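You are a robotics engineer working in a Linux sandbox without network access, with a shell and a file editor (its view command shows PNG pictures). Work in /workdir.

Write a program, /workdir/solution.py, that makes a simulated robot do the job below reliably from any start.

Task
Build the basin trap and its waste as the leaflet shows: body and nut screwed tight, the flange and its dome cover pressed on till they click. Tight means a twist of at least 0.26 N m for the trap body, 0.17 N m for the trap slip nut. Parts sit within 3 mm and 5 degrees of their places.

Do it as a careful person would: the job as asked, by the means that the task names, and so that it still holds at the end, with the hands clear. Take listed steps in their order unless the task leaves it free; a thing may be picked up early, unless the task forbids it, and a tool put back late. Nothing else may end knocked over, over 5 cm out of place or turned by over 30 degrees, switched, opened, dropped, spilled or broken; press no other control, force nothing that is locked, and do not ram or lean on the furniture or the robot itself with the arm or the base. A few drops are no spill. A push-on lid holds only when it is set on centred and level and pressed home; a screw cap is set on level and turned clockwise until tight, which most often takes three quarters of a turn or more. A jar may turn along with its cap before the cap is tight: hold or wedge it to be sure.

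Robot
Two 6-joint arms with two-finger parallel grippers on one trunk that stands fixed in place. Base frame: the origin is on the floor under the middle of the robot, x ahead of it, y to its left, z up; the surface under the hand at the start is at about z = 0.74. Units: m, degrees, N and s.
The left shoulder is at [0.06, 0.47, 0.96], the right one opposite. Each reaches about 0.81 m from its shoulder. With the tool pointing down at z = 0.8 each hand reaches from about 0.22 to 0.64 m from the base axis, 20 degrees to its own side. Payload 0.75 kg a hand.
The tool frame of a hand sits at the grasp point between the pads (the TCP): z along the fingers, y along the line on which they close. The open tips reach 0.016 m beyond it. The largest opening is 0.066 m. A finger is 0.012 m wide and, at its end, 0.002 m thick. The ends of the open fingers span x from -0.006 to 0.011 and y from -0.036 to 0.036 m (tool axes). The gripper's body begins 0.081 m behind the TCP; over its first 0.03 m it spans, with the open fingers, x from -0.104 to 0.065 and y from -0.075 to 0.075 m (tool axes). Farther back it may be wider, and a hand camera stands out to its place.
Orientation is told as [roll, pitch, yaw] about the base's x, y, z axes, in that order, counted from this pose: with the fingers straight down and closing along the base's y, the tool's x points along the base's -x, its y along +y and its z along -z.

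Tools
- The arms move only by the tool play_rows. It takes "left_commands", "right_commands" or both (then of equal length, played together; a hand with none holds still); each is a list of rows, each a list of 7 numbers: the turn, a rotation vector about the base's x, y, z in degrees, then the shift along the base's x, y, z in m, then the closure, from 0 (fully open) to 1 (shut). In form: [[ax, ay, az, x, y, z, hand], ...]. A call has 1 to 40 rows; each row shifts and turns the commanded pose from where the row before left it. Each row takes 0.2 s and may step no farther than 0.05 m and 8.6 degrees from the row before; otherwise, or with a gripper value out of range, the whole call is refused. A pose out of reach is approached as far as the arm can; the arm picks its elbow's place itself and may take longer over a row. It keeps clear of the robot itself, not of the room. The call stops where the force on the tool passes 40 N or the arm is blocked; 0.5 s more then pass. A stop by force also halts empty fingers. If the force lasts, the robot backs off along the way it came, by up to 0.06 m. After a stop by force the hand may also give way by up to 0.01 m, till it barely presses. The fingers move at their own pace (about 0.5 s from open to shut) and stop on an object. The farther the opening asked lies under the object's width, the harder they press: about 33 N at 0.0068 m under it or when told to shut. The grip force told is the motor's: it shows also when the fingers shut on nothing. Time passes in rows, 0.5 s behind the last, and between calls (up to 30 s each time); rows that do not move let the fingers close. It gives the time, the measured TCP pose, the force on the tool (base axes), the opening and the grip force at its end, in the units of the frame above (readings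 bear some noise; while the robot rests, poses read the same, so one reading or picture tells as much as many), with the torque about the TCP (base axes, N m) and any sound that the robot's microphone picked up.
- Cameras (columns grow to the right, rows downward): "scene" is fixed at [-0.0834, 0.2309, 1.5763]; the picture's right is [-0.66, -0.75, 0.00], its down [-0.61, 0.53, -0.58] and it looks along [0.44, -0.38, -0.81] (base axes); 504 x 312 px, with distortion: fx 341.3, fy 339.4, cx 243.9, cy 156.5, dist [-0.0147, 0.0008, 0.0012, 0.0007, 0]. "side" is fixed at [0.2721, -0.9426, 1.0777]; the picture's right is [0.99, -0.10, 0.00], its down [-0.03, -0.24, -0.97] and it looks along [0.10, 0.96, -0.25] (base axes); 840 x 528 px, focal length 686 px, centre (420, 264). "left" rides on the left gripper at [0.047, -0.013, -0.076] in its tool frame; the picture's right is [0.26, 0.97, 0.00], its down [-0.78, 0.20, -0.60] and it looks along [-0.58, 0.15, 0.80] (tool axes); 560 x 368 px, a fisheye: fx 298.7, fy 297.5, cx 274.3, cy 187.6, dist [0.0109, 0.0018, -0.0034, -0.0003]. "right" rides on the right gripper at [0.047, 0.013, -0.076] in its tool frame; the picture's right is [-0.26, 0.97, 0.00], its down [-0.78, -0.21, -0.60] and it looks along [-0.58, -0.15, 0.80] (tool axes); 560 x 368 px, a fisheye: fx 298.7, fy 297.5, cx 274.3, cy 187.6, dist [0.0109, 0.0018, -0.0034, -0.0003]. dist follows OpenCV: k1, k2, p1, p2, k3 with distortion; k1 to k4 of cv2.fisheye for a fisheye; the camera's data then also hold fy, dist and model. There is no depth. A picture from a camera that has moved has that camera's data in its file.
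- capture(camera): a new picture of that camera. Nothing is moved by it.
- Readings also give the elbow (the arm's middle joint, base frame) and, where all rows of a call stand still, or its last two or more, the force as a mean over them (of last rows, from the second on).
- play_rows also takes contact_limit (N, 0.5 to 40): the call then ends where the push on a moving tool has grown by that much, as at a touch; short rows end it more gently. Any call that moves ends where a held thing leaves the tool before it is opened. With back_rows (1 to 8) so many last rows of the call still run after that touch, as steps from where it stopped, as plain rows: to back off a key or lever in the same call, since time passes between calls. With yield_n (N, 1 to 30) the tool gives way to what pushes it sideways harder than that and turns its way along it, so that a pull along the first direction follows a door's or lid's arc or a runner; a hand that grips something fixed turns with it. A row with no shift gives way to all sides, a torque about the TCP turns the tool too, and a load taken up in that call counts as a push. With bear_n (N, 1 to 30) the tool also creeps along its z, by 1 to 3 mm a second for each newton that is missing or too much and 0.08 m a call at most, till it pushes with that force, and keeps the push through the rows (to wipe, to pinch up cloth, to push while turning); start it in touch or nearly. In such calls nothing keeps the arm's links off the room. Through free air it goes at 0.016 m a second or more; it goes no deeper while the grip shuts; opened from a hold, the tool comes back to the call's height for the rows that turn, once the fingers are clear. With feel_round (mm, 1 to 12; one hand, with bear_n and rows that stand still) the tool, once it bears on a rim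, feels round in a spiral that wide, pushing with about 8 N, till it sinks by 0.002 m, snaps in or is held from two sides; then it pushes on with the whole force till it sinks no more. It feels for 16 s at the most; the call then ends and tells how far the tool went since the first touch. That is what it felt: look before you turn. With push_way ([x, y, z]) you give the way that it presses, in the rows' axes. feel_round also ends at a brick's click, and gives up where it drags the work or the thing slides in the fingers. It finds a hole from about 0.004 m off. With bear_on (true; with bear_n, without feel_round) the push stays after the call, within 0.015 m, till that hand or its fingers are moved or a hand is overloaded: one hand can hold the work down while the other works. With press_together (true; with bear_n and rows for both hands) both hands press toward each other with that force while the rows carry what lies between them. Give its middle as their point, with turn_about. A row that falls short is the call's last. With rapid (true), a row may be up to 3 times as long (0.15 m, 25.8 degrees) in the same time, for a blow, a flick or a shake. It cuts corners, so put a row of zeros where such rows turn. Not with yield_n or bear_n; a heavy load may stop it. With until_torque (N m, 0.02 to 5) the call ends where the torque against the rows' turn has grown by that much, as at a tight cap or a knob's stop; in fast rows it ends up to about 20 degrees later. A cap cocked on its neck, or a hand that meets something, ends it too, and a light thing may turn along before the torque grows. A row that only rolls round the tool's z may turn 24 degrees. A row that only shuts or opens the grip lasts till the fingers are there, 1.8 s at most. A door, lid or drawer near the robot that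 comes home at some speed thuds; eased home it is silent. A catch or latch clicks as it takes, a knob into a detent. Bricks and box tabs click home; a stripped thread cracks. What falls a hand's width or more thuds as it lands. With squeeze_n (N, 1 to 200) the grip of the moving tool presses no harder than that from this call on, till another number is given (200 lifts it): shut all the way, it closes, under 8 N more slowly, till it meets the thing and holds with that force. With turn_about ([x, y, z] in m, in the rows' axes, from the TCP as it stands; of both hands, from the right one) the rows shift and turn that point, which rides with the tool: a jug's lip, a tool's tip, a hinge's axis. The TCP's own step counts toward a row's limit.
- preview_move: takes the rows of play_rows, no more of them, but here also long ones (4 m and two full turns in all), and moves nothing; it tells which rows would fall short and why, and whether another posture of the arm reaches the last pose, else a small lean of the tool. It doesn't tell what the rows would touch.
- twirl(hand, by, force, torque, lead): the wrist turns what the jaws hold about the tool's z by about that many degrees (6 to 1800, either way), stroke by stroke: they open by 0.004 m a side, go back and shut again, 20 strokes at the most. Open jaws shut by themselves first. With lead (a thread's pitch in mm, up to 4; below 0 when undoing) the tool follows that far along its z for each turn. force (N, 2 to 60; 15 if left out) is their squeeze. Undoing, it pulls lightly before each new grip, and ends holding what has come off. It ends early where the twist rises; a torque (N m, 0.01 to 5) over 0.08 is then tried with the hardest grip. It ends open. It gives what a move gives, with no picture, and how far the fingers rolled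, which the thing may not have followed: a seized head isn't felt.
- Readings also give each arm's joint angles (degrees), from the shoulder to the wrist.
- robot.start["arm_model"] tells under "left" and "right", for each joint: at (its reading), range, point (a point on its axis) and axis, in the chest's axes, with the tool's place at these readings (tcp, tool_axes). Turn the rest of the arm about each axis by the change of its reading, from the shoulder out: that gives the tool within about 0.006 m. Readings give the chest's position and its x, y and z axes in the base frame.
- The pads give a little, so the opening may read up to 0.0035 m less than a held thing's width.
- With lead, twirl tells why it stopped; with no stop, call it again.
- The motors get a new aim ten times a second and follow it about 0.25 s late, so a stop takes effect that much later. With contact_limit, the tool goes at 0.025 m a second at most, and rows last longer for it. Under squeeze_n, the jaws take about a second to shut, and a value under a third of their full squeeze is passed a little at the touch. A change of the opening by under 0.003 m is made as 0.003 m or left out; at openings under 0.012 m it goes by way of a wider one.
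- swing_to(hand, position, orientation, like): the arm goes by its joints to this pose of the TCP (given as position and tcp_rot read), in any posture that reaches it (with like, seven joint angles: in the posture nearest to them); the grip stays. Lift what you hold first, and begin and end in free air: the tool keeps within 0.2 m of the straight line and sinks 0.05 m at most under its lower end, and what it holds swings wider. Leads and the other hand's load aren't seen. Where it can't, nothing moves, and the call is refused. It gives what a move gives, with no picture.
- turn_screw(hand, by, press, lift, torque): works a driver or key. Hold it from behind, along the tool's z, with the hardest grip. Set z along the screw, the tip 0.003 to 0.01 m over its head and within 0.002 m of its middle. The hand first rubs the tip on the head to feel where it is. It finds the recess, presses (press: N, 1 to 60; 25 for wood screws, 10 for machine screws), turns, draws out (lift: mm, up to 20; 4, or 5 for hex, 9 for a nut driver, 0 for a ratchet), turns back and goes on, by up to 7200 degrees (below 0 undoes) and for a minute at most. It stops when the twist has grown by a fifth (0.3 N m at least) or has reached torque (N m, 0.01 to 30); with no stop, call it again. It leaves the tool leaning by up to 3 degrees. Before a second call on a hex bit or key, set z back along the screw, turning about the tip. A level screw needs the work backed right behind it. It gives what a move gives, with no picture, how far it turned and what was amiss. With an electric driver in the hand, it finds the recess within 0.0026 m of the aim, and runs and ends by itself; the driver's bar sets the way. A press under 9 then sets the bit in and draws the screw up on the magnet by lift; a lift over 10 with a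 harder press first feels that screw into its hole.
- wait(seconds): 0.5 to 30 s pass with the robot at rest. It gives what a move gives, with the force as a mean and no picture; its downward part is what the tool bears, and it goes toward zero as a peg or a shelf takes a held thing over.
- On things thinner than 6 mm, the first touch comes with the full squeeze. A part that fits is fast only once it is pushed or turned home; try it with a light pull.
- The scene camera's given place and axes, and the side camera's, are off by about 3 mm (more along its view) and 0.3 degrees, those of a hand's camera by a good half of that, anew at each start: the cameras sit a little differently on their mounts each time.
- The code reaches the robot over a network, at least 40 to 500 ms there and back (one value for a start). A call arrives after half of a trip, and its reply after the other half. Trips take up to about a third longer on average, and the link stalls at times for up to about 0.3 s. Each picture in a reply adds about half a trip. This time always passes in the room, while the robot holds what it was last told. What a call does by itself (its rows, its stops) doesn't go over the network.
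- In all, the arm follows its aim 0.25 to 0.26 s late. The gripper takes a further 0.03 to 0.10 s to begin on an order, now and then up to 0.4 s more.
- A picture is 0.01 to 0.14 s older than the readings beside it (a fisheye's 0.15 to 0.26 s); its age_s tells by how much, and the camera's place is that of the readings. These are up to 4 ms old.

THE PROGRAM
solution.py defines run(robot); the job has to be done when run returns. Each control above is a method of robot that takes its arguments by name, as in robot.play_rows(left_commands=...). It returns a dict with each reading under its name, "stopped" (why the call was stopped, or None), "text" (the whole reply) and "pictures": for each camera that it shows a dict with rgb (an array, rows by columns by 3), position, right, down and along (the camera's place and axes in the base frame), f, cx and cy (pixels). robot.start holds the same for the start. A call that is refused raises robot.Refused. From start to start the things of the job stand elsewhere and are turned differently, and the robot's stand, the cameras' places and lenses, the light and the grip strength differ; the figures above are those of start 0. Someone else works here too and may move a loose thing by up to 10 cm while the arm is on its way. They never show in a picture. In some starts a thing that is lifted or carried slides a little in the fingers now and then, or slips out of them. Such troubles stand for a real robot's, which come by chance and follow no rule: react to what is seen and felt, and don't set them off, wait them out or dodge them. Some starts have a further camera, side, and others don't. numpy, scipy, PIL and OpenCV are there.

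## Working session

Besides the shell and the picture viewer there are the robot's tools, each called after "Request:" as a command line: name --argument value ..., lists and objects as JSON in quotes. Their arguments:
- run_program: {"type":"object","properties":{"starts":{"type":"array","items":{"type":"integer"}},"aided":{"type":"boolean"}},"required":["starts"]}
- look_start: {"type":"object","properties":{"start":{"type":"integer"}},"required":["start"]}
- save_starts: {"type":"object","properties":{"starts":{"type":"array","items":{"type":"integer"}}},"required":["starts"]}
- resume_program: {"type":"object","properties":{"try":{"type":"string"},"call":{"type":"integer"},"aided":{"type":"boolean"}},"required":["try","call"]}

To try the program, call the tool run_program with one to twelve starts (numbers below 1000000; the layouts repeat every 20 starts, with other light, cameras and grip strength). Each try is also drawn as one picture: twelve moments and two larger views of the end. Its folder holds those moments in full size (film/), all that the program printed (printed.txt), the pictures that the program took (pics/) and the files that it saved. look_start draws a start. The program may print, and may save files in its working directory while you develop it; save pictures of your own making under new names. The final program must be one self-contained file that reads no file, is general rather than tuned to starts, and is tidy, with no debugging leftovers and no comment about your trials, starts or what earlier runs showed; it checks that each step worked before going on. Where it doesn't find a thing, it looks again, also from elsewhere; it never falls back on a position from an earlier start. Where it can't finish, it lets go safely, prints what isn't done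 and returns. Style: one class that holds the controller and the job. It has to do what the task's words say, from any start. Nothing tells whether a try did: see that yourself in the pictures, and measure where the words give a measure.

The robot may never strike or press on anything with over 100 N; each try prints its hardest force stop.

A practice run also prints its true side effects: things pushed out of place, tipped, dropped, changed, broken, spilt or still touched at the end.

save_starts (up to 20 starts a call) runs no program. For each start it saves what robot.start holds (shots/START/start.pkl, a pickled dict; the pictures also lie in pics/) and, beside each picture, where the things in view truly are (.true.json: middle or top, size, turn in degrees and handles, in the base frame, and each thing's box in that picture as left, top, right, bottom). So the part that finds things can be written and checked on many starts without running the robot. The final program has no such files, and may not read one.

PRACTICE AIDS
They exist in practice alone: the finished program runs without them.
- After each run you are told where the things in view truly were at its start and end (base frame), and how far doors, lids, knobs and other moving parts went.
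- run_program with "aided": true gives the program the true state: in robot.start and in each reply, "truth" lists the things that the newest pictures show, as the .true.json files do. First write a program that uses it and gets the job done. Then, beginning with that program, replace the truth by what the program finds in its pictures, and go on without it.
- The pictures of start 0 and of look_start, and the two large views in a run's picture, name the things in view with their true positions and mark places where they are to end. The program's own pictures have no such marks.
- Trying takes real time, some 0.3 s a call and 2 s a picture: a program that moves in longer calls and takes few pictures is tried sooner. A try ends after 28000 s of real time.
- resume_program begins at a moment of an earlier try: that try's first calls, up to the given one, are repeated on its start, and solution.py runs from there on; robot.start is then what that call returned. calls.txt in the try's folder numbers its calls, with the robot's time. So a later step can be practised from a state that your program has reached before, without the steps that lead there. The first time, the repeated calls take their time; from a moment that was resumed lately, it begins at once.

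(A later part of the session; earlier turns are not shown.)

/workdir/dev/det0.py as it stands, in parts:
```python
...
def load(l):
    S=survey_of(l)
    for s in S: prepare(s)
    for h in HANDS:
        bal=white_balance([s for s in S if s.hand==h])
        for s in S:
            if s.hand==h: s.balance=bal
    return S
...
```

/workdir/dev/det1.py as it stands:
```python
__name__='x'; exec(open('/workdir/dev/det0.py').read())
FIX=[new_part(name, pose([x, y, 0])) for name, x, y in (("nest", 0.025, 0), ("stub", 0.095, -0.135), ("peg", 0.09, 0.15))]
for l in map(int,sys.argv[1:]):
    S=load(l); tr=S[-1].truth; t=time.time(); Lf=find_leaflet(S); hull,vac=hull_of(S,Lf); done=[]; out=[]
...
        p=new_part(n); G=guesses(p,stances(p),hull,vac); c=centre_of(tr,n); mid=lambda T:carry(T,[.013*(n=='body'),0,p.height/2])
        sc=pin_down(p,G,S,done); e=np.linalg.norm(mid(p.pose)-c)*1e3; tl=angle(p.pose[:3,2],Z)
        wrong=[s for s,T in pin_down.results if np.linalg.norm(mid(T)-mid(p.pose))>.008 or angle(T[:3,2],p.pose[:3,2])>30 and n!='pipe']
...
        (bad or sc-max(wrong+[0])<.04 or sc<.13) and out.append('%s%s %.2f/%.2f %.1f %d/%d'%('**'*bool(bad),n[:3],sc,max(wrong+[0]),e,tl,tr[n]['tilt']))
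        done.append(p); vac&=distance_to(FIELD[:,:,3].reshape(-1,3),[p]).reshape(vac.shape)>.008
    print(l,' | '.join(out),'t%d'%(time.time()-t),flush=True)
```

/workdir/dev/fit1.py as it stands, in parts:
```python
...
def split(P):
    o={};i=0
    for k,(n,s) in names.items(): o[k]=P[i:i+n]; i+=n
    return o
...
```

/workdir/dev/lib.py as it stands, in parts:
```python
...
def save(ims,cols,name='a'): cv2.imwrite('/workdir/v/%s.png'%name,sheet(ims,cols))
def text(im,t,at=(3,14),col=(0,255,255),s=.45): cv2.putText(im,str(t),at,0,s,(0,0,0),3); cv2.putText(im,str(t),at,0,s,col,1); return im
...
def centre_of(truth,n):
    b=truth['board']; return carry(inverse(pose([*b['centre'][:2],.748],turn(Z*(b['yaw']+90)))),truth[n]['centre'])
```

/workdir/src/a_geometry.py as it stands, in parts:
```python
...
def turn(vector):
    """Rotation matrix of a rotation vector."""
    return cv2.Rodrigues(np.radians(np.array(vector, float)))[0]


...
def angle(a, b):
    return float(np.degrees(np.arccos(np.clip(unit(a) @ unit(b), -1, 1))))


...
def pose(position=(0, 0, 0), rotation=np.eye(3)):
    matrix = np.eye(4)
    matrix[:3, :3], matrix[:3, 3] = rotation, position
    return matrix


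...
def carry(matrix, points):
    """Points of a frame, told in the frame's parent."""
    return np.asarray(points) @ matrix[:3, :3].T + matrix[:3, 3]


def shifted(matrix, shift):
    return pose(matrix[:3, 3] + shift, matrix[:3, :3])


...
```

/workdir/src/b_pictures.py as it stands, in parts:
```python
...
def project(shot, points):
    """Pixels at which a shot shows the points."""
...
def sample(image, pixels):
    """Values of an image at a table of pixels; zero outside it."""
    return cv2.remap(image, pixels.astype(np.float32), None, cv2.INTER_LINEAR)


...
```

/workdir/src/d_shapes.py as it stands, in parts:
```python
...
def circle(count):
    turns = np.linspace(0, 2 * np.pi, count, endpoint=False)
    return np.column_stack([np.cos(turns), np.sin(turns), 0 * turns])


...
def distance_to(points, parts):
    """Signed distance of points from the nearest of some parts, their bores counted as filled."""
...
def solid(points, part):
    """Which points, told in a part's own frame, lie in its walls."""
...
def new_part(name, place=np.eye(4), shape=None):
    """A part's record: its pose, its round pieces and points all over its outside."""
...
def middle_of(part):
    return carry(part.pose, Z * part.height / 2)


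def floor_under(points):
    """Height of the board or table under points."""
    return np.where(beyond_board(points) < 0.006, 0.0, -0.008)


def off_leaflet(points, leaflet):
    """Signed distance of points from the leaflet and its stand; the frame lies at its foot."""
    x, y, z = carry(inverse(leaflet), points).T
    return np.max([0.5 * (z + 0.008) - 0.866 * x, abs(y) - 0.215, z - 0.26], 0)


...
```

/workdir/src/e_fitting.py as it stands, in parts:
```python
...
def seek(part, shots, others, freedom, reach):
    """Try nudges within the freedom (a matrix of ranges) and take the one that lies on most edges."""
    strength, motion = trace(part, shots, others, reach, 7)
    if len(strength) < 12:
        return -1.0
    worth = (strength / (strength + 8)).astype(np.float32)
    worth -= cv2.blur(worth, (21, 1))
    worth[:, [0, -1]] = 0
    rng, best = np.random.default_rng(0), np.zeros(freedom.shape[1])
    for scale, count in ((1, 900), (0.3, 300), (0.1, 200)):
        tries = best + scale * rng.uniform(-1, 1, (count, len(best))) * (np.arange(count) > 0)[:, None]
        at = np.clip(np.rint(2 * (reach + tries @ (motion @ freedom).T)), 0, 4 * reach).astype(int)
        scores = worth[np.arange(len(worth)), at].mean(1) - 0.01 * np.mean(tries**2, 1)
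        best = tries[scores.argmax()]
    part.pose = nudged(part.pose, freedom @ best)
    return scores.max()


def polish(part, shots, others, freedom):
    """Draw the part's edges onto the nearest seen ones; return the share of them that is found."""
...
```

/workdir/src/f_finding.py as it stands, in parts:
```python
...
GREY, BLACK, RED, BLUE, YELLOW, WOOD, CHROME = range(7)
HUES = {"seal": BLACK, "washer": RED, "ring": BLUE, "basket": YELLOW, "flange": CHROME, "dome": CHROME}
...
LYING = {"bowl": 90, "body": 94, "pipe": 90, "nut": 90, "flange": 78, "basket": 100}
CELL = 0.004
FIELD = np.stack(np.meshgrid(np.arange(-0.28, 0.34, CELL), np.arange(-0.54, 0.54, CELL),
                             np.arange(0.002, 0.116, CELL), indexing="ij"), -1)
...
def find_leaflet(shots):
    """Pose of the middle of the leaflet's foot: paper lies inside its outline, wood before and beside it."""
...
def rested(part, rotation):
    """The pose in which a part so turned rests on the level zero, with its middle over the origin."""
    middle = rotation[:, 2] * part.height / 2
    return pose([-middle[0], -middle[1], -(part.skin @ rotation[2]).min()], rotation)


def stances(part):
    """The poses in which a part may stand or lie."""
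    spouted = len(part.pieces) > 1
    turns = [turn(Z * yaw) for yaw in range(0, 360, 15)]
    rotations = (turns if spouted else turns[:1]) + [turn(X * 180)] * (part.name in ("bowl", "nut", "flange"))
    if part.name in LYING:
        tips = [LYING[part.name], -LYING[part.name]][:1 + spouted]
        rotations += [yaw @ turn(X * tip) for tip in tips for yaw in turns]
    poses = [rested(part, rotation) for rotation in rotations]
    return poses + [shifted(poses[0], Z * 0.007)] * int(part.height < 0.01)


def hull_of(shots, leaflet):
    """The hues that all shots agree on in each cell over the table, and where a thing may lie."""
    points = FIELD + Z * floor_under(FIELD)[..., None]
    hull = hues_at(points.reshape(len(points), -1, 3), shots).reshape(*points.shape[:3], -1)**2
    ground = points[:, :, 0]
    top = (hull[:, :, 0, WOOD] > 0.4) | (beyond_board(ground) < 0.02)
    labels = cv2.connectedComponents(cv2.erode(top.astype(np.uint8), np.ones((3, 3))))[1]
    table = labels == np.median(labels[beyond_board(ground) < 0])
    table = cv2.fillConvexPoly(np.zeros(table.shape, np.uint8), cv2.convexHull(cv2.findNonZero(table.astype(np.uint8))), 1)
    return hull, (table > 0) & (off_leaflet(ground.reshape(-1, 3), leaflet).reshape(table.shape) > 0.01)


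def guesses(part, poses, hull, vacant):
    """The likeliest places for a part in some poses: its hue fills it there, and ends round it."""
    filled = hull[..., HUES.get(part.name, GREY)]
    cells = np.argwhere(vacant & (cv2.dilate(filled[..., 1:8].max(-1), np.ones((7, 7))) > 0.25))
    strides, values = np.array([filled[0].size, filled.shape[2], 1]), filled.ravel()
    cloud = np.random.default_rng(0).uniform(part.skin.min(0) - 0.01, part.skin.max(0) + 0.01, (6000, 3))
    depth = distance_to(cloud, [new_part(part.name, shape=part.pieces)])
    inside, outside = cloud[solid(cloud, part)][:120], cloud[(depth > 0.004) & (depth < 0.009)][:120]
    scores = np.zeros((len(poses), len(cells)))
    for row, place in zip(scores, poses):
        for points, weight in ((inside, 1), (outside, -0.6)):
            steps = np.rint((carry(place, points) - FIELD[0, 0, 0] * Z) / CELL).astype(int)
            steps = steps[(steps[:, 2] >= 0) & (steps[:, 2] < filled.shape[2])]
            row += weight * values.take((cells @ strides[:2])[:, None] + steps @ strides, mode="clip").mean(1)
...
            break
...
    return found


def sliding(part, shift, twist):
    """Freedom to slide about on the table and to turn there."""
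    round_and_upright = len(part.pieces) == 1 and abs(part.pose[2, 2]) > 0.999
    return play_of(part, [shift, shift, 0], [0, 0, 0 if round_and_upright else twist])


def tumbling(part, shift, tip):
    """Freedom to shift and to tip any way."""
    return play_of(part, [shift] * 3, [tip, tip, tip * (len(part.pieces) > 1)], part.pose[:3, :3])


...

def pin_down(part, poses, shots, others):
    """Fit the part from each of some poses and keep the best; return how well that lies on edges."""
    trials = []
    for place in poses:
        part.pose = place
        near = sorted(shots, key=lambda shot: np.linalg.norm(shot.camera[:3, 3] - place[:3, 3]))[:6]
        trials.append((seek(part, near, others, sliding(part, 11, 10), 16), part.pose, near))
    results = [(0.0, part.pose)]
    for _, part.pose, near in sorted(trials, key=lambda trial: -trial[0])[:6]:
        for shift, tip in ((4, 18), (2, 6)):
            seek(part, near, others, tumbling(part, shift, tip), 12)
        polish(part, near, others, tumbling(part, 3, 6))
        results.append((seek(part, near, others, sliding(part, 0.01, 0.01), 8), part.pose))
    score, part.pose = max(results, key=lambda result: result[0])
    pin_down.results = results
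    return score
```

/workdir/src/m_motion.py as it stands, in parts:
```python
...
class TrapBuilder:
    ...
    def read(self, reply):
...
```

View /workdir/v/a.png

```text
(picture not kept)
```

```bash
cd /workdir && python - <<'EOF'
s=open('src/f_finding.py').read()
a=s.index('    found, marks = [], np.array(')
b=s.index('def sliding(')
s=s[:a]+'''    found, spots = [], FIELD[cells[:, 0], cells[:, 1], 0] * [1, 1, 0]
    enough = max(0.45 * scores.max(initial=0), 0.06)
    for quota in (26, 26, 12, 6, 3, 3):
        if scores.max(initial=0) < enough:
            break
        apart = np.linalg.norm(spots - spots[scores.max(0).argmax()], axis=1)
        near = np.where(apart < 0.013, scores, -1)
        for row in np.argsort(-near.max(1))[:quota]:
            spot = spots[near[row].argmax()]
            if near[row].max() > 0.7 * enough:
                found.append(shifted(poses[row], spot + Z * floor_under(spot)))
        scores[:, apart < 0.024] = -1
    return found


'''+s[b:]
s=s.replace("sliding(part, 9, 14), 14)","sliding(part, 11, 10), 16)")
s=s.replace("key=lambda trial: -trial[0])[:5]:","key=lambda trial: -trial[0])[:6]:")
open('src/f_finding.py','w').write(s)
s=open('dev/det1.py').read()
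s=s.replace("bad=e>3 or abs(tl-tr[n]['tilt'])>5","bad=e>4 or abs(tl-tr[n]['tilt'])>7")
s=s.replace("out.append(","(bad or sc-max(wrong+[0])<.04 or sc<.13) and out.append(")
s=s.replace("['washer','ring','basket','seal','body','bowl','nut','pipe','flange','dome']","['washer','ring','body','bowl','nut','pipe','basket','seal','flange','dome']")
open('dev/det1.py','w').write(s)
EOF
export OMP_NUM_THREADS=1 OPENBLAS_NUM_THREADS=1; (python dev/det1.py 0 1 2 3 4 5 6 7 8 9 > /tmp/a.txt &  python dev/det1.py 10 11 12 13 14 15 16 17 18 19 > /tmp/b.txt; wait); cat /tmp/a.txt /tmp/b.txt
```

```text
0 **fla 0.07/0.06 32.6 72/0 t14
1 sea 0.13/0.08 0.2 5/0 t14
2  t14
3 sea 0.13/0.09 1.7 1/0 | **dom 0.09/0.06 266.8 2/14 t12
4 bod 0.23/0.21 1.4 2/0 | bow 0.22/0.19 1.4 0/0 | bas 0.16/0.16 1.7 3/0 t15
5 bod 0.25/0.22 0.6 0/0 | **sea 0.08/0.06 420.9 15/0 t15
6 **bas 0.20/0.19 16.1 116/0 t15
7 bod 0.23/0.20 0.6 1/0 | bow 0.22/0.20 0.8 0/0 | **fla 0.17/0.10 775.5 86/0 t14
8 **bas 0.16/0.14 20.6 91/22 t15
9 **dom 0.15/0.11 245.5 19/17 t16
10 bas 0.17/0.14 1.3 3/0 t14
11 bow 0.23/0.19 0.4 0/0 | **dom 0.16/0.08 2.1 10/0 t13
12 bas 0.19/0.15 1.2 4/0 | **fla 0.13/0.12 74.5 160/0 | **dom 0.08/0.08 202.6 2/11 t13
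13 bod 0.23/0.20 0.5 0/0 t14
14 nut 0.29/0.26 1.1 0/0 | bas 0.17/0.16 1.1 0/0 | **dom 0.08/0.05 215.4 25/13 t14
15 sea 0.14/0.11 1.0 3/0 | **fla 0.07/0.06 380.9 76/13 t15
16 bas 0.17/0.16 1.1 4/0 | **sea 0.15/0.00 4.3 3/0 t15
17 **bas 0.14/0.11 12.2 109/0 | **fla 0.06/0.06 22.7 80/0 t15
18  t15
19 bas 0.21/0.17 1.6 2/0 | **sea 0.16/0.00 1.9 7/0 | **fla 0.19/0.10 4.3 1/0 | **dom 0.12/0.12 10.2 19/0 t17
```

```bash
cd /workdir && cat > dev/det5.py <<'EOF'
__name__='x'; exec(open('/workdir/dev/det0.py').read())
ims=[]
for l in map(int,sys.argv[1:]):
    S=load(l); tr=S[-1].truth; Lf=find_leaflet(S); hull,vac=hull_of(S,Lf)
    for n in ['washer','ring','body','bowl','nut','pipe','basket','seal']:
        c=centre_of(tr,n); vac&=np.linalg.norm(FIELD[:,:,0,:2]-c[:2],axis=-1)>(.05 if n=='body' else .033)
    row=[]
    for n,ks in (('flange',slice(2,11)),('dome',slice(1,4))):
        m=cv2.GaussianBlur(hull[:,:,ks,CHROME].mean(-1),(0,0),2.5)-cv2.GaussianBlur(hull[:,:,ks,CHROME].mean(-1),(0,0),8)
        im=cv2.resize((np.clip(np.dstack([m*3+.2*vac,m*3*vac,m*3*vac]),0,1)*255).astype(np.uint8)[::-1,::-1],None,fx=1.3,fy=1.3)
        c=(centre_of(tr,n)-FIELD[0,0,0])/CELL; cv2.circle(im,(int(im.shape[1]-c[1]*1.3),int(im.shape[0]-c[0]*1.3)),10,(0,0,255),1)
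        ims.append(text(im,'%d %s'%(l,n)))
save(ims,4)
EOF
python dev/det5.py 0 3 7 9 12 14 15 17 19 5 1 4
```

```text
(no output)
```

View /workdir/v/a.png

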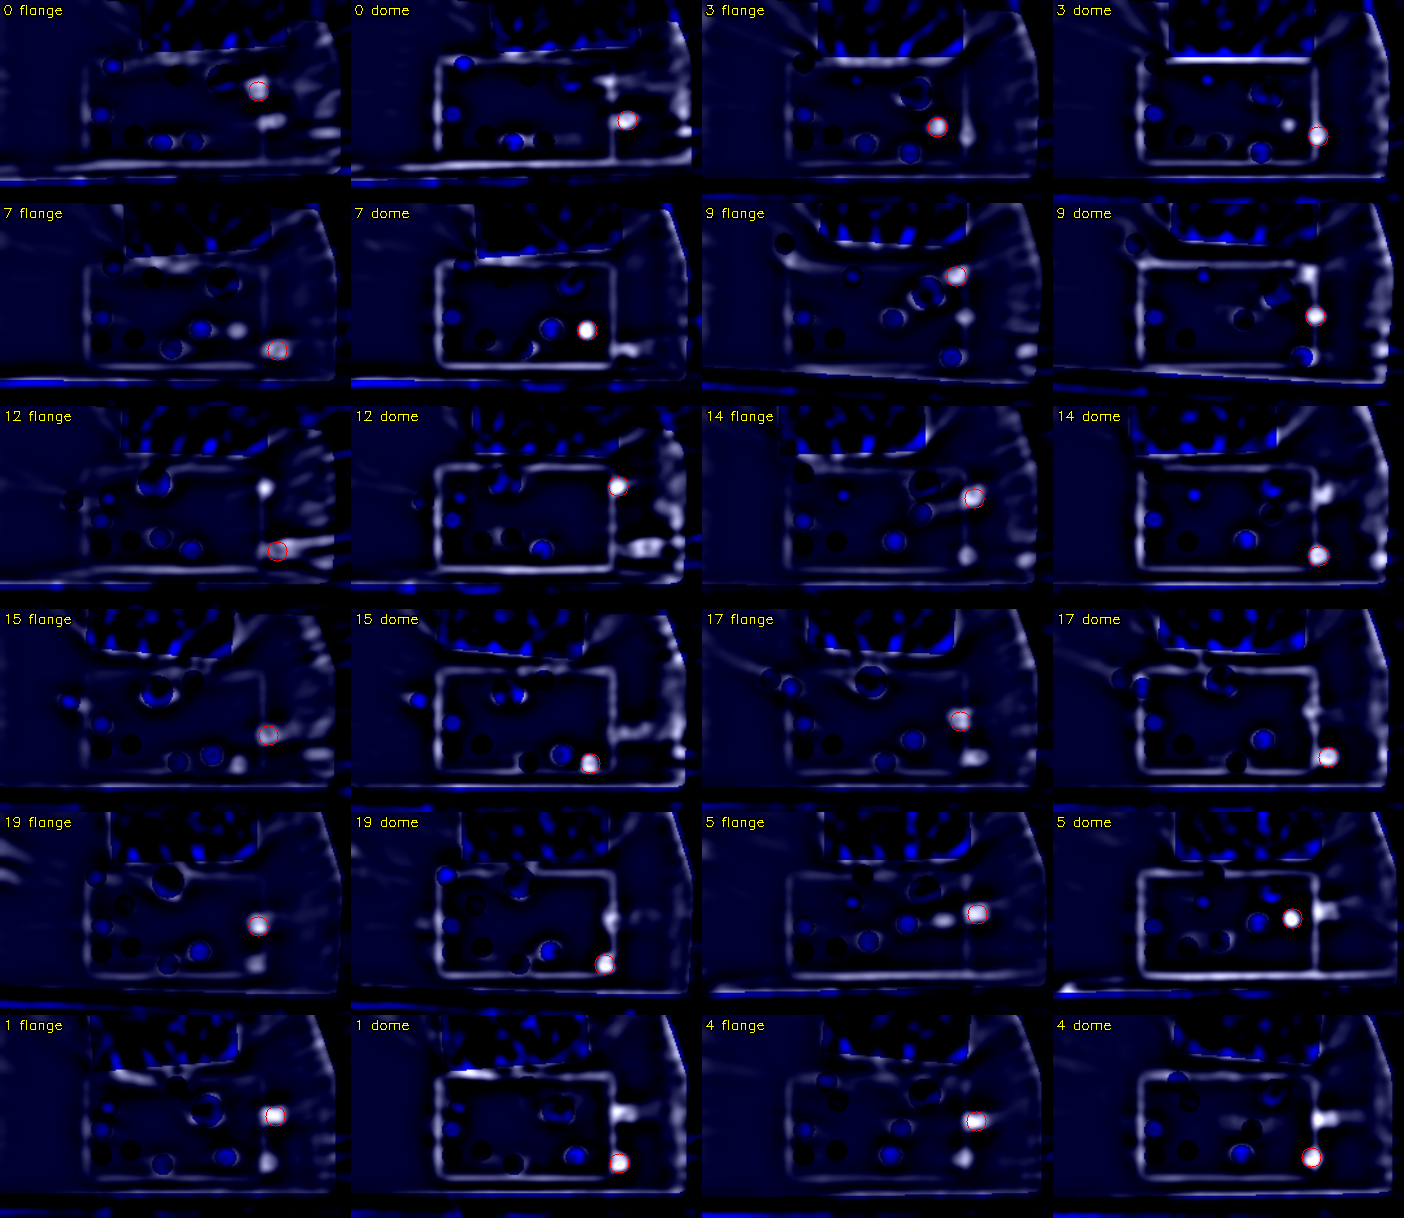

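```bash
cd /workdir && cat > dev/det6.py <<'EOF'
__name__='x'; exec(open('/workdir/dev/det0.py').read())
for a in sys.argv[1:]:
    n,l=a.split(':'); l=int(l)
    S=load(l); tr=S[-1].truth; c=centre_of(tr,n); Lf=find_leaflet(S); hull,vac=hull_of(S,Lf)
    for m in ['washer','ring','body','bowl','nut','pipe','basket','seal','flange']:
        if m!=n: vac&=np.linalg.norm(FIELD[:,:,0,:2]-centre_of(tr,m)[:2],axis=-1)>(.05 if m=='body' else .033)
    p=new_part(n); G=guesses(p,stances(p),hull,vac)
    print(a,len(G),[(int(np.linalg.norm(carry(T,Z*p.height/2)-c)*1e3),int(angle(T[:3,2],Z))) for T in G if n!='flange' or angle(T[:3,2],Z)<5])
    near=sorted(S,key=lambda s:np.linalg.norm(s.camera[:3,3]-c))[:6]
    out=[]
    for T in stances(p):
        p.pose=shifted(T,c*[1,1,0]+[.004,-.003,floor_under(c)]); sc=seek(p,near,[],sliding(p,11,10),16); out.append((round(float(sc),2),int(np.linalg.norm(middle_of(p)-c)*1e3),int(angle(T[:3,2],Z))))
    print('   ',sorted(out)[::-1][:8], out[0])
EOF
python dev/det6.py flange:0 flange:7 flange:15 flange:17 flange:12 flange:5 dome:3 dome:9 dome:14 dome:12 dome:19 basket:6 basket:17 basket:8
```

```text
flange:0 76 [(110, 0), (15, 0)]
    [(0.24, 0, 0), (0.06, 1, 78), (0.05, 10, 78), (0.05, 9, 78), (0.05, 9, 78), (0.05, 8, 78), (0.05, 8, 78), (0.05, 7, 78)] (0.24, 0, 0)
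flange:7 76 [(133, 0), (462, 0)]
    [(0.21, 2, 0), (0.08, 2, 78), (0.07, 12, 179), (0.06, 3, 78), (0.06, 2, 78), (0.05, 12, 78), (0.05, 8, 78), (0.05, 7, 78)] (0.21, 2, 0)
flange:15 76 [(128, 0), (385, 0), (390, 0)]
    [(0.16, 5, 0), (0.05, 6, 78), (0.05, 4, 179), (0.05, 2, 78), (0.05, 2, 78), (0.04, 15, 78), (0.04, 14, 78), (0.04, 12, 78)] (0.16, 5, 0)
flange:17 76 [(125, 0), (288, 0), (449, 0)]
    [(0.22, 0, 0), (0.07, 2, 78), (0.07, 1, 179), (0.06, 8, 78), (0.06, 8, 78), (0.06, 5, 78), (0.06, 5, 78), (0.06, 2, 78)] (0.22, 0, 0)
flange:12 76 [(33, 0), (100, 0)]
    [(0.17, 1, 0), (0.08, 4, 78), (0.06, 8, 78), (0.06, 7, 78), (0.06, 5, 78), (0.06, 5, 78), (0.06, 4, 179), (0.06, 4, 78)] (0.17, 1, 0)
flange:5 76 [(6, 0), (104, 0), (13, 0)]
    [(0.16, 0, 78), (0.13, 0, 78), (0.06, 5, 78), (0.06, 1, 78), (0.05, 8, 78), (0.05, 6, 78), (0.05, 5, 78), (0.04, 17, 78)] (0.03, 8, 0)
dome:3 6 [(409, 0), (338, 0), (428, 0), (356, 0), (389, 0), (279, 0)]
    [(0.09, 6, 0)] (0.09, 6, 0)
dome:9 6 [(245, 0), (285, 0), (229, 0), (310, 0), (7, 0), (253, 0)]
    [(0.13, 7, 0)] (0.13, 7, 0)
dome:14 6 [(211, 0), (221, 0), (337, 0), (461, 0), (226, 0), (215, 0)]
    [(0.11, 5, 0)] (0.11, 5, 0)
dome:12 6 [(227, 0), (213, 0), (220, 0), (268, 0), (201, 0), (211, 0)]
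    [(0.1, 8, 0)] (0.1, 8, 0)
dome:19 6 [(3, 0), (28, 0), (24, 0), (529, 0), (27, 0), (275, 0)]
    [(0.08, 3, 0)] (0.08, 3, 0)
basket:6 25 [(3, 0), (11, 99), (11, 99), (10, 99), (11, 99), (8, 99), (10, 99), (14, 99), (9, 99), (14, 99), (14, 99), (14, 99), (12, 99), (12, 99), (14, 99), (13, 99), (14, 99), (20, 99), (13, 99), (13, 99), (8, 99), (13, 99), (12, 99), (12, 99), (12, 99)]
    [(0.14, 1, 0), (0.11, 12, 99), (0.1, 13, 99), (0.09, 11, 99), (0.09, 10, 99), (0.09, 9, 99), (0.09, 7, 99), (0.08, 13, 99)] (0.14, 1, 0)
basket:17 51 [(19, 99), (10, 0), (21, 99), (19, 99), (18, 99), (19, 99), (12, 99), (15, 99), (18, 99), (7, 99), (7, 99), (12, 99), (19, 99), (19, 99), (12, 99), (19, 99), (7, 99), (7, 99), (7, 99), (9, 99), (7, 99), (9, 99), (7, 99), (17, 99), (17, 99), (15, 99), (16, 99), (15, 99), (16, 99), (15, 99), (16, 99), (15, 99), (15, 99), (15, 99), (19, 99), (15, 99), (16, 99), (15, 99), (15, 99), (15, 99), (15, 99), (19, 99), (15, 99), (15, 99), (15, 99), (16, 99), (15, 99), (21, 99), (21, 99), (21, 99), (21, 99)]
    [(0.2, 0, 0), (0.11, 8, 99), (0.1, 14, 99), (0.1, 11, 99), (0.1, 11, 99), (0.1, 11, 99), (0.1, 10, 99), (0.09, 14, 99)] (0.2, 0, 0)
basket:8 30 [(4, 0), (15, 99), (14, 99), (15, 99), (15, 99), (13, 99), (15, 99), (14, 99), (14, 99), (15, 99), (13, 99), (14, 99), (15, 99), (15, 99), (15, 99), (14, 99), (13, 99), (14, 99), (13, 99), (13, 99), (13, 99), (14, 99), (14, 99), (14, 99), (15, 99), (21, 99), (21, 99), (21, 99), (22, 99), (21, 99)]
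    [(0.1, 13, 99), (0.09, 14, 99), (0.08, 19, 99), (0.08, 15, 99), (0.08, 12, 99), (0.08, 11, 99), (0.07, 21, 99), (0.07, 18, 99)] (0.07, 9, 0)
```

```bash
cd /workdir && python - <<'EOF'
s=open('src/f_finding.py').read()
a=s.index('def stances(')
b=s.index('def hull_of(')
s=s[:a]+'''def stances(part):
    """The poses in which a part may stand, lean on the board's edge or lie."""
    spouted = len(part.pieces) > 1
    yaws = [turn(Z * yaw) for yaw in range(0, 360, 15)]
    rotations = (yaws if spouted else yaws[:1]) + [turn(X * 180)] * (part.name in ("bowl", "nut", "flange"))
    if part.name in LYING:
        tips = [LYING[part.name], -LYING[part.name]][:1 + spouted]
        rotations += [yaw @ turn(X * tip) for tip in tips for yaw in yaws]
    if part.name in COMPACT:
        rotations += [yaw @ turn(X * 16) for yaw in yaws[::3]]
    poses = [rested(part, rotation) for rotation in rotations]
    return poses + [shifted(poses[0], Z * 0.007)] * int(part.height < 0.01)


'''+s[b:]
s=s.replace('''CELL = 0.004''','''COMPACT = ("flange", "dome", "basket")
CELL = 0.004''')
a=s.index('def guesses(')
b=s.index('def sliding(')
s=s[:a]+'''def filling(part):
    """Points in a part's walls, and points a little outside it, in its own frame."""
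    cloud = np.random.default_rng(0).uniform(part.skin.min(0) - 0.01, part.skin.max(0) + 0.01, (6000, 3))
    depth = distance_to(cloud, [new_part(part.name, shape=part.pieces)])
    return cloud[solid(cloud, part)][:120], cloud[(depth > 0.004) & (depth < 0.009)][:120]


def guess_by_shape(part, filled, vacant):
    """The likeliest poses of a part: its hue fills it there, and ends round it."""
    cells = np.argwhere(vacant & (cv2.dilate(filled[..., 1:8].max(-1), np.ones((7, 7))) > 0.25))
    strides, values, poses = np.array([filled[0].size, filled.shape[2], 1]), filled.ravel(), stances(part)
    scores, fillings = np.zeros((len(poses), len(cells))), filling(part)
    for row, place in zip(scores, poses):
        for points, weight in zip(fillings, (1, -0.6)):
            steps = np.rint((carry(place, points) - FIELD[0, 0, 0] * Z) / CELL).astype(int)
            steps = steps[(steps[:, 2] >= 0) & (steps[:, 2] < filled.shape[2])]
            row += weight * values.take((cells @ strides[:2])[:, None] + steps @ strides, mode="clip").mean(1)
    found, marks = [], np.array([place[:3, :3] @ [0.5 * (len(part.pieces) > 1), 0, 1] for place in poses])
    spots = FIELD[cells[:, 0], cells[:, 1], 0] * [1, 1, 0]
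    while len(found) < 18 and scores.max(initial=0) > 0.06:
        row, cell = np.unravel_index(scores.argmax(), scores.shape)
        found.append(shifted(poses[row], spots[cell] + Z * floor_under(spots[cell])))
        near = np.linalg.norm(spots - spots[cell], axis=1) < (0.035 if part.height > 0.01 else 0.01)
        scores[np.ix_(np.linalg.norm(marks - marks[row], axis=1) < 0.6, near)] = -1
        scores[abs(marks[:, 2] - marks[row, 2]) < 0.5] -= 0.05 * near
    return found


def guess_by_spot(part, filled, vacant):
    """Every stance of a part at each of the spots where its hue is thickest."""
    layer = filled[..., 1:int(part.height / CELL)].mean(-1)
    heap = cv2.GaussianBlur(layer, (0, 0), 2.5) - cv2.GaussianBlur(layer, (0, 0), 8)
    peaks = (heap == cv2.dilate(heap, np.ones((7, 7)))) & (cv2.erode(vacant.astype(np.uint8), np.ones((5, 5))) > 0)
    peaks &= heap > 0.3 * heap[peaks].max(initial=0.01)
    spots = FIELD[:, :, 0][peaks][np.argsort(-heap[peaks])[:4]] * [1, 1, 0]
    return [shifted(place, spot + Z * floor_under(spot)) for spot in spots for place in stances(part)]


'''+s[b:]
a=s.index('def pin_down(')
s=s[:a]+'''def nearest_shots(shots, point, count=6):
    """The nearest of the shots that have a point in view."""
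    showing = [shot for shot in shots if sample(shot.free, project(shot, point[None, None])).any()]
    return sorted(showing, key=lambda shot: np.linalg.norm(shot.camera[:3, 3] - point))[:count]


def agreement(part, shots, others):
    """How much better the part's edges lie on seen edges than they would by chance."""
    return seek(part, shots, others, sliding(part, 0.01, 0.01), 8)


def find_part(part, shots, hull, vacant, others):
    """Fit a part from its likeliest poses, and return the results as (worth, pose), best first."""
    filled, trials, results = hull[..., HUES.get(part.name, GREY)], [], []
    for part.pose in (guess_by_spot if part.name in COMPACT else guess_by_shape)(part, filled, vacant):
        near = nearest_shots(shots, middle_of(part))
        trials.append((seek(part, near, others, sliding(part, 10, 14), 16), part.pose, near))
    for _, part.pose, near in sorted(trials, key=lambda trial: -trial[0])[:7]:
        for shift, tip in ((4, 14), (2, 5)):
            seek(part, near, others, tumbling(part, shift, tip), 12)
        polish(part, near, others, tumbling(part, 3, 6))
        inside = carry(part.pose, filling(part)[0])
        cells = np.rint((inside - FIELD[0, 0, 0] - np.outer(floor_under(inside), Z)) / CELL).astype(int)
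        hue = filled[tuple(np.clip(cells, 0, np.array(filled.shape) - 1).T)].mean()
        results.append((agreement(part, near, others) + 0.1 * hue + 0.01 * part.pose[2, 2], part.pose))
    return sorted(results, key=lambda result: -result[0])
'''
open('src/f_finding.py','w').write(s)
EOF
cat > dev/det1.py <<'EOF'
__name__='x'; exec(open('/workdir/dev/det0.py').read())
for l in map(int,sys.argv[1:]):
    S=load(l); tr=S[-1].truth; t=time.time(); Lf=find_leaflet(S); hull,vac=hull_of(S,Lf); done=[]; out=[]
    for n in ['washer','ring','body','bowl','nut','pipe','basket','seal','flange','dome']:
        p=new_part(n); c=centre_of(tr,n); mid=lambda T:carry(T,[.013*(n=='body'),0,p.height/2])
        R=find_part(p,S,hull,vac,done); sc,p.pose=R[0]; e=np.linalg.norm(mid(p.pose)-c)*1e3; tl=angle(p.pose[:3,2],Z)
        wrong=[s for s,T in R if np.linalg.norm(mid(T)-mid(p.pose))>.008 or angle(T[:3,2],p.pose[:3,2])>30 and n!='pipe']
        bad=e>4 or abs(tl-tr[n]['tilt'])>7
        (bad or sc-max(wrong+[0])<.04 or sc<.18) and out.append('%s%s %.2f/%.2f %.1f %d/%d'%('**'*bool(bad),n[:3],sc,max(wrong+[0]),e,tl,tr[n]['tilt']))
        done.append(p); vac&=distance_to(FIELD[:,:,3].reshape(-1,3),[p]).reshape(vac.shape)>.008
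    print(l,' | '.join(out),'t%d'%(time.time()-t),flush=True)
EOF
export OMP_NUM_THREADS=1 OPENBLAS_NUM_THREADS=1; (python dev/det1.py 0 1 2 3 4 5 6 7 8 9 > /tmp/a.txt &  python dev/det1.py 10 11 12 13 14 15 16 17 18 19 > /tmp/b.txt; wait); cat /tmp/a.txt /tmp/b.txt
```

```text
0 **dom 0.32/0.31 191.0 19/0 t15
1 sea 0.18/0.11 0.6 5/0 | dom 0.24/0.22 1.8 11/10 t15
2 **dom 0.32/0.29 291.8 15/0 t13
3 sea 0.17/0.08 0.6 5/0 t14
4 **fla 0.12/0.11 14.5 64/78 t14
5 sea 0.18/0.11 1.5 0/0 t13
6 **dom 0.29/0.27 222.4 18/0 t12
7  t13
8 sea 0.16/0.11 1.3 1/0 | **dom 0.26/0.25 237.5 19/0 t13
9 **dom 0.28/0.27 224.1 20/17 t13
10 **dom 0.30/0.30 178.7 17/0 t15
11  t15
12 **sea 0.35/0.31 626.4 15/0 | **fla 0.26/0.16 171.2 19/0 | **dom 0.34/0.32 215.8 15/11 t11
13 **sea 0.18/0.09 4.2 4/0 t14
14 sea 0.18/0.16 3.7 5/0 | **dom 0.32/0.31 205.2 16/13 t14
15 **sea 0.28/0.27 652.0 18/0 | **fla 0.17/0.11 299.0 15/13 | **dom 0.28/0.26 4.3 12/0 t12
16 dom 0.26/0.24 2.6 1/0 t13
17 **sea 0.23/0.19 633.3 17/0 t13
18  t13
19 **sea 0.20/0.10 1.3 7/0 | **dom 0.17/0.16 9.9 20/0 t13
```

```bash
cd /workdir && python - <<'EOF'
s=open('src/e_fitting.py').read()
s=s.replace("worth[np.arange(len(worth)), at].mean(1) - 0.01","worth[np.arange(len(worth)), at].sum(1) / (len(worth) + 30) - 0.01")
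open('src/e_fitting.py','w').write(s)
s=open('src/f_finding.py').read()
s=s.replace("cv2.erode(vacant.astype(np.uint8), np.ones((5, 5))) > 0)","vacant)").replace("(heap == cv2.dilate(heap, np.ones((7, 7)))) & (vacant)","vacant & (heap == cv2.dilate(heap, np.ones((7, 7))))")
a=s.index('    table = cv2.fillConvexPoly'); b=s.index('def filling')
s=s[:a]+'''    outline = cv2.convexHull(cv2.findNonZero(table.astype(np.uint8)))
    table = cv2.erode(cv2.fillConvexPoly(np.zeros(table.shape, np.uint8), outline, 1), np.ones((9, 9))) > 0
    views = sum(sample(shot.free, project(shot, ground)) * (np.linalg.norm(ground - shot.camera[:3, 3], axis=-1) < 0.6)
                for shot in shots)
    return hull, table & (views > 1) & (off_leaflet(ground.reshape(-1, 3), leaflet).reshape(table.shape) > 0.01)


'''+s[b:]
open('src/f_finding.py','w').write(s)
s=open('dev/det1.py').read()
s=s.replace("""tr[n]['tilt']))
        done""","""tr[n]['tilt'])+(str((mid(p.pose)*1e3).round()) if e>30 else ''))
        done""").replace("sc<.18","sc<.15").replace("<.04 or","<.03 or")
open('dev/det1.py','w').write(s)
EOF
export OMP_NUM_THREADS=1 OPENBLAS_NUM_THREADS=1; (python dev/det1.py 0 1 2 3 4 5 6 7 8 9 > /tmp/a.txt &  python dev/det1.py 10 11 12 13 14 15 16 17 18 19 > /tmp/b.txt; wait); cat /tmp/a.txt /tmp/b.txt
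```

```text
0 **dom 0.13/0.11 12.5 12/0 t13
1  t12
2  t13
3  t12
4 **fla 0.12/0.10 14.5 64/78 t12
5  t12
6  t12
7  t12
8 sea 0.15/0.10 1.3 1/0 t12
9  t13
10  t13
11  t12
12 **fla 0.09/0.08 204.2 62/0[  98. -287.   12.] | **dom 0.07/0.06 571.1 16/11[-85. 258.   9.] t12
13 **sea 0.17/0.06 4.2 4/0 t13
14  t12
15 **sea 0.20/0.18 633.8 23/0[  82. -478.    1.] | **fla 0.18/0.10 9.1 9/13 | **dom 0.24/0.10 4.3 12/0 t12
16 **sea 0.19/0.09 4.1 3/0 t12
17  t12
18  t12
19 **sea 0.19/0.08 1.3 7/0 | **dom 0.16/0.15 9.9 20/0 t14
```

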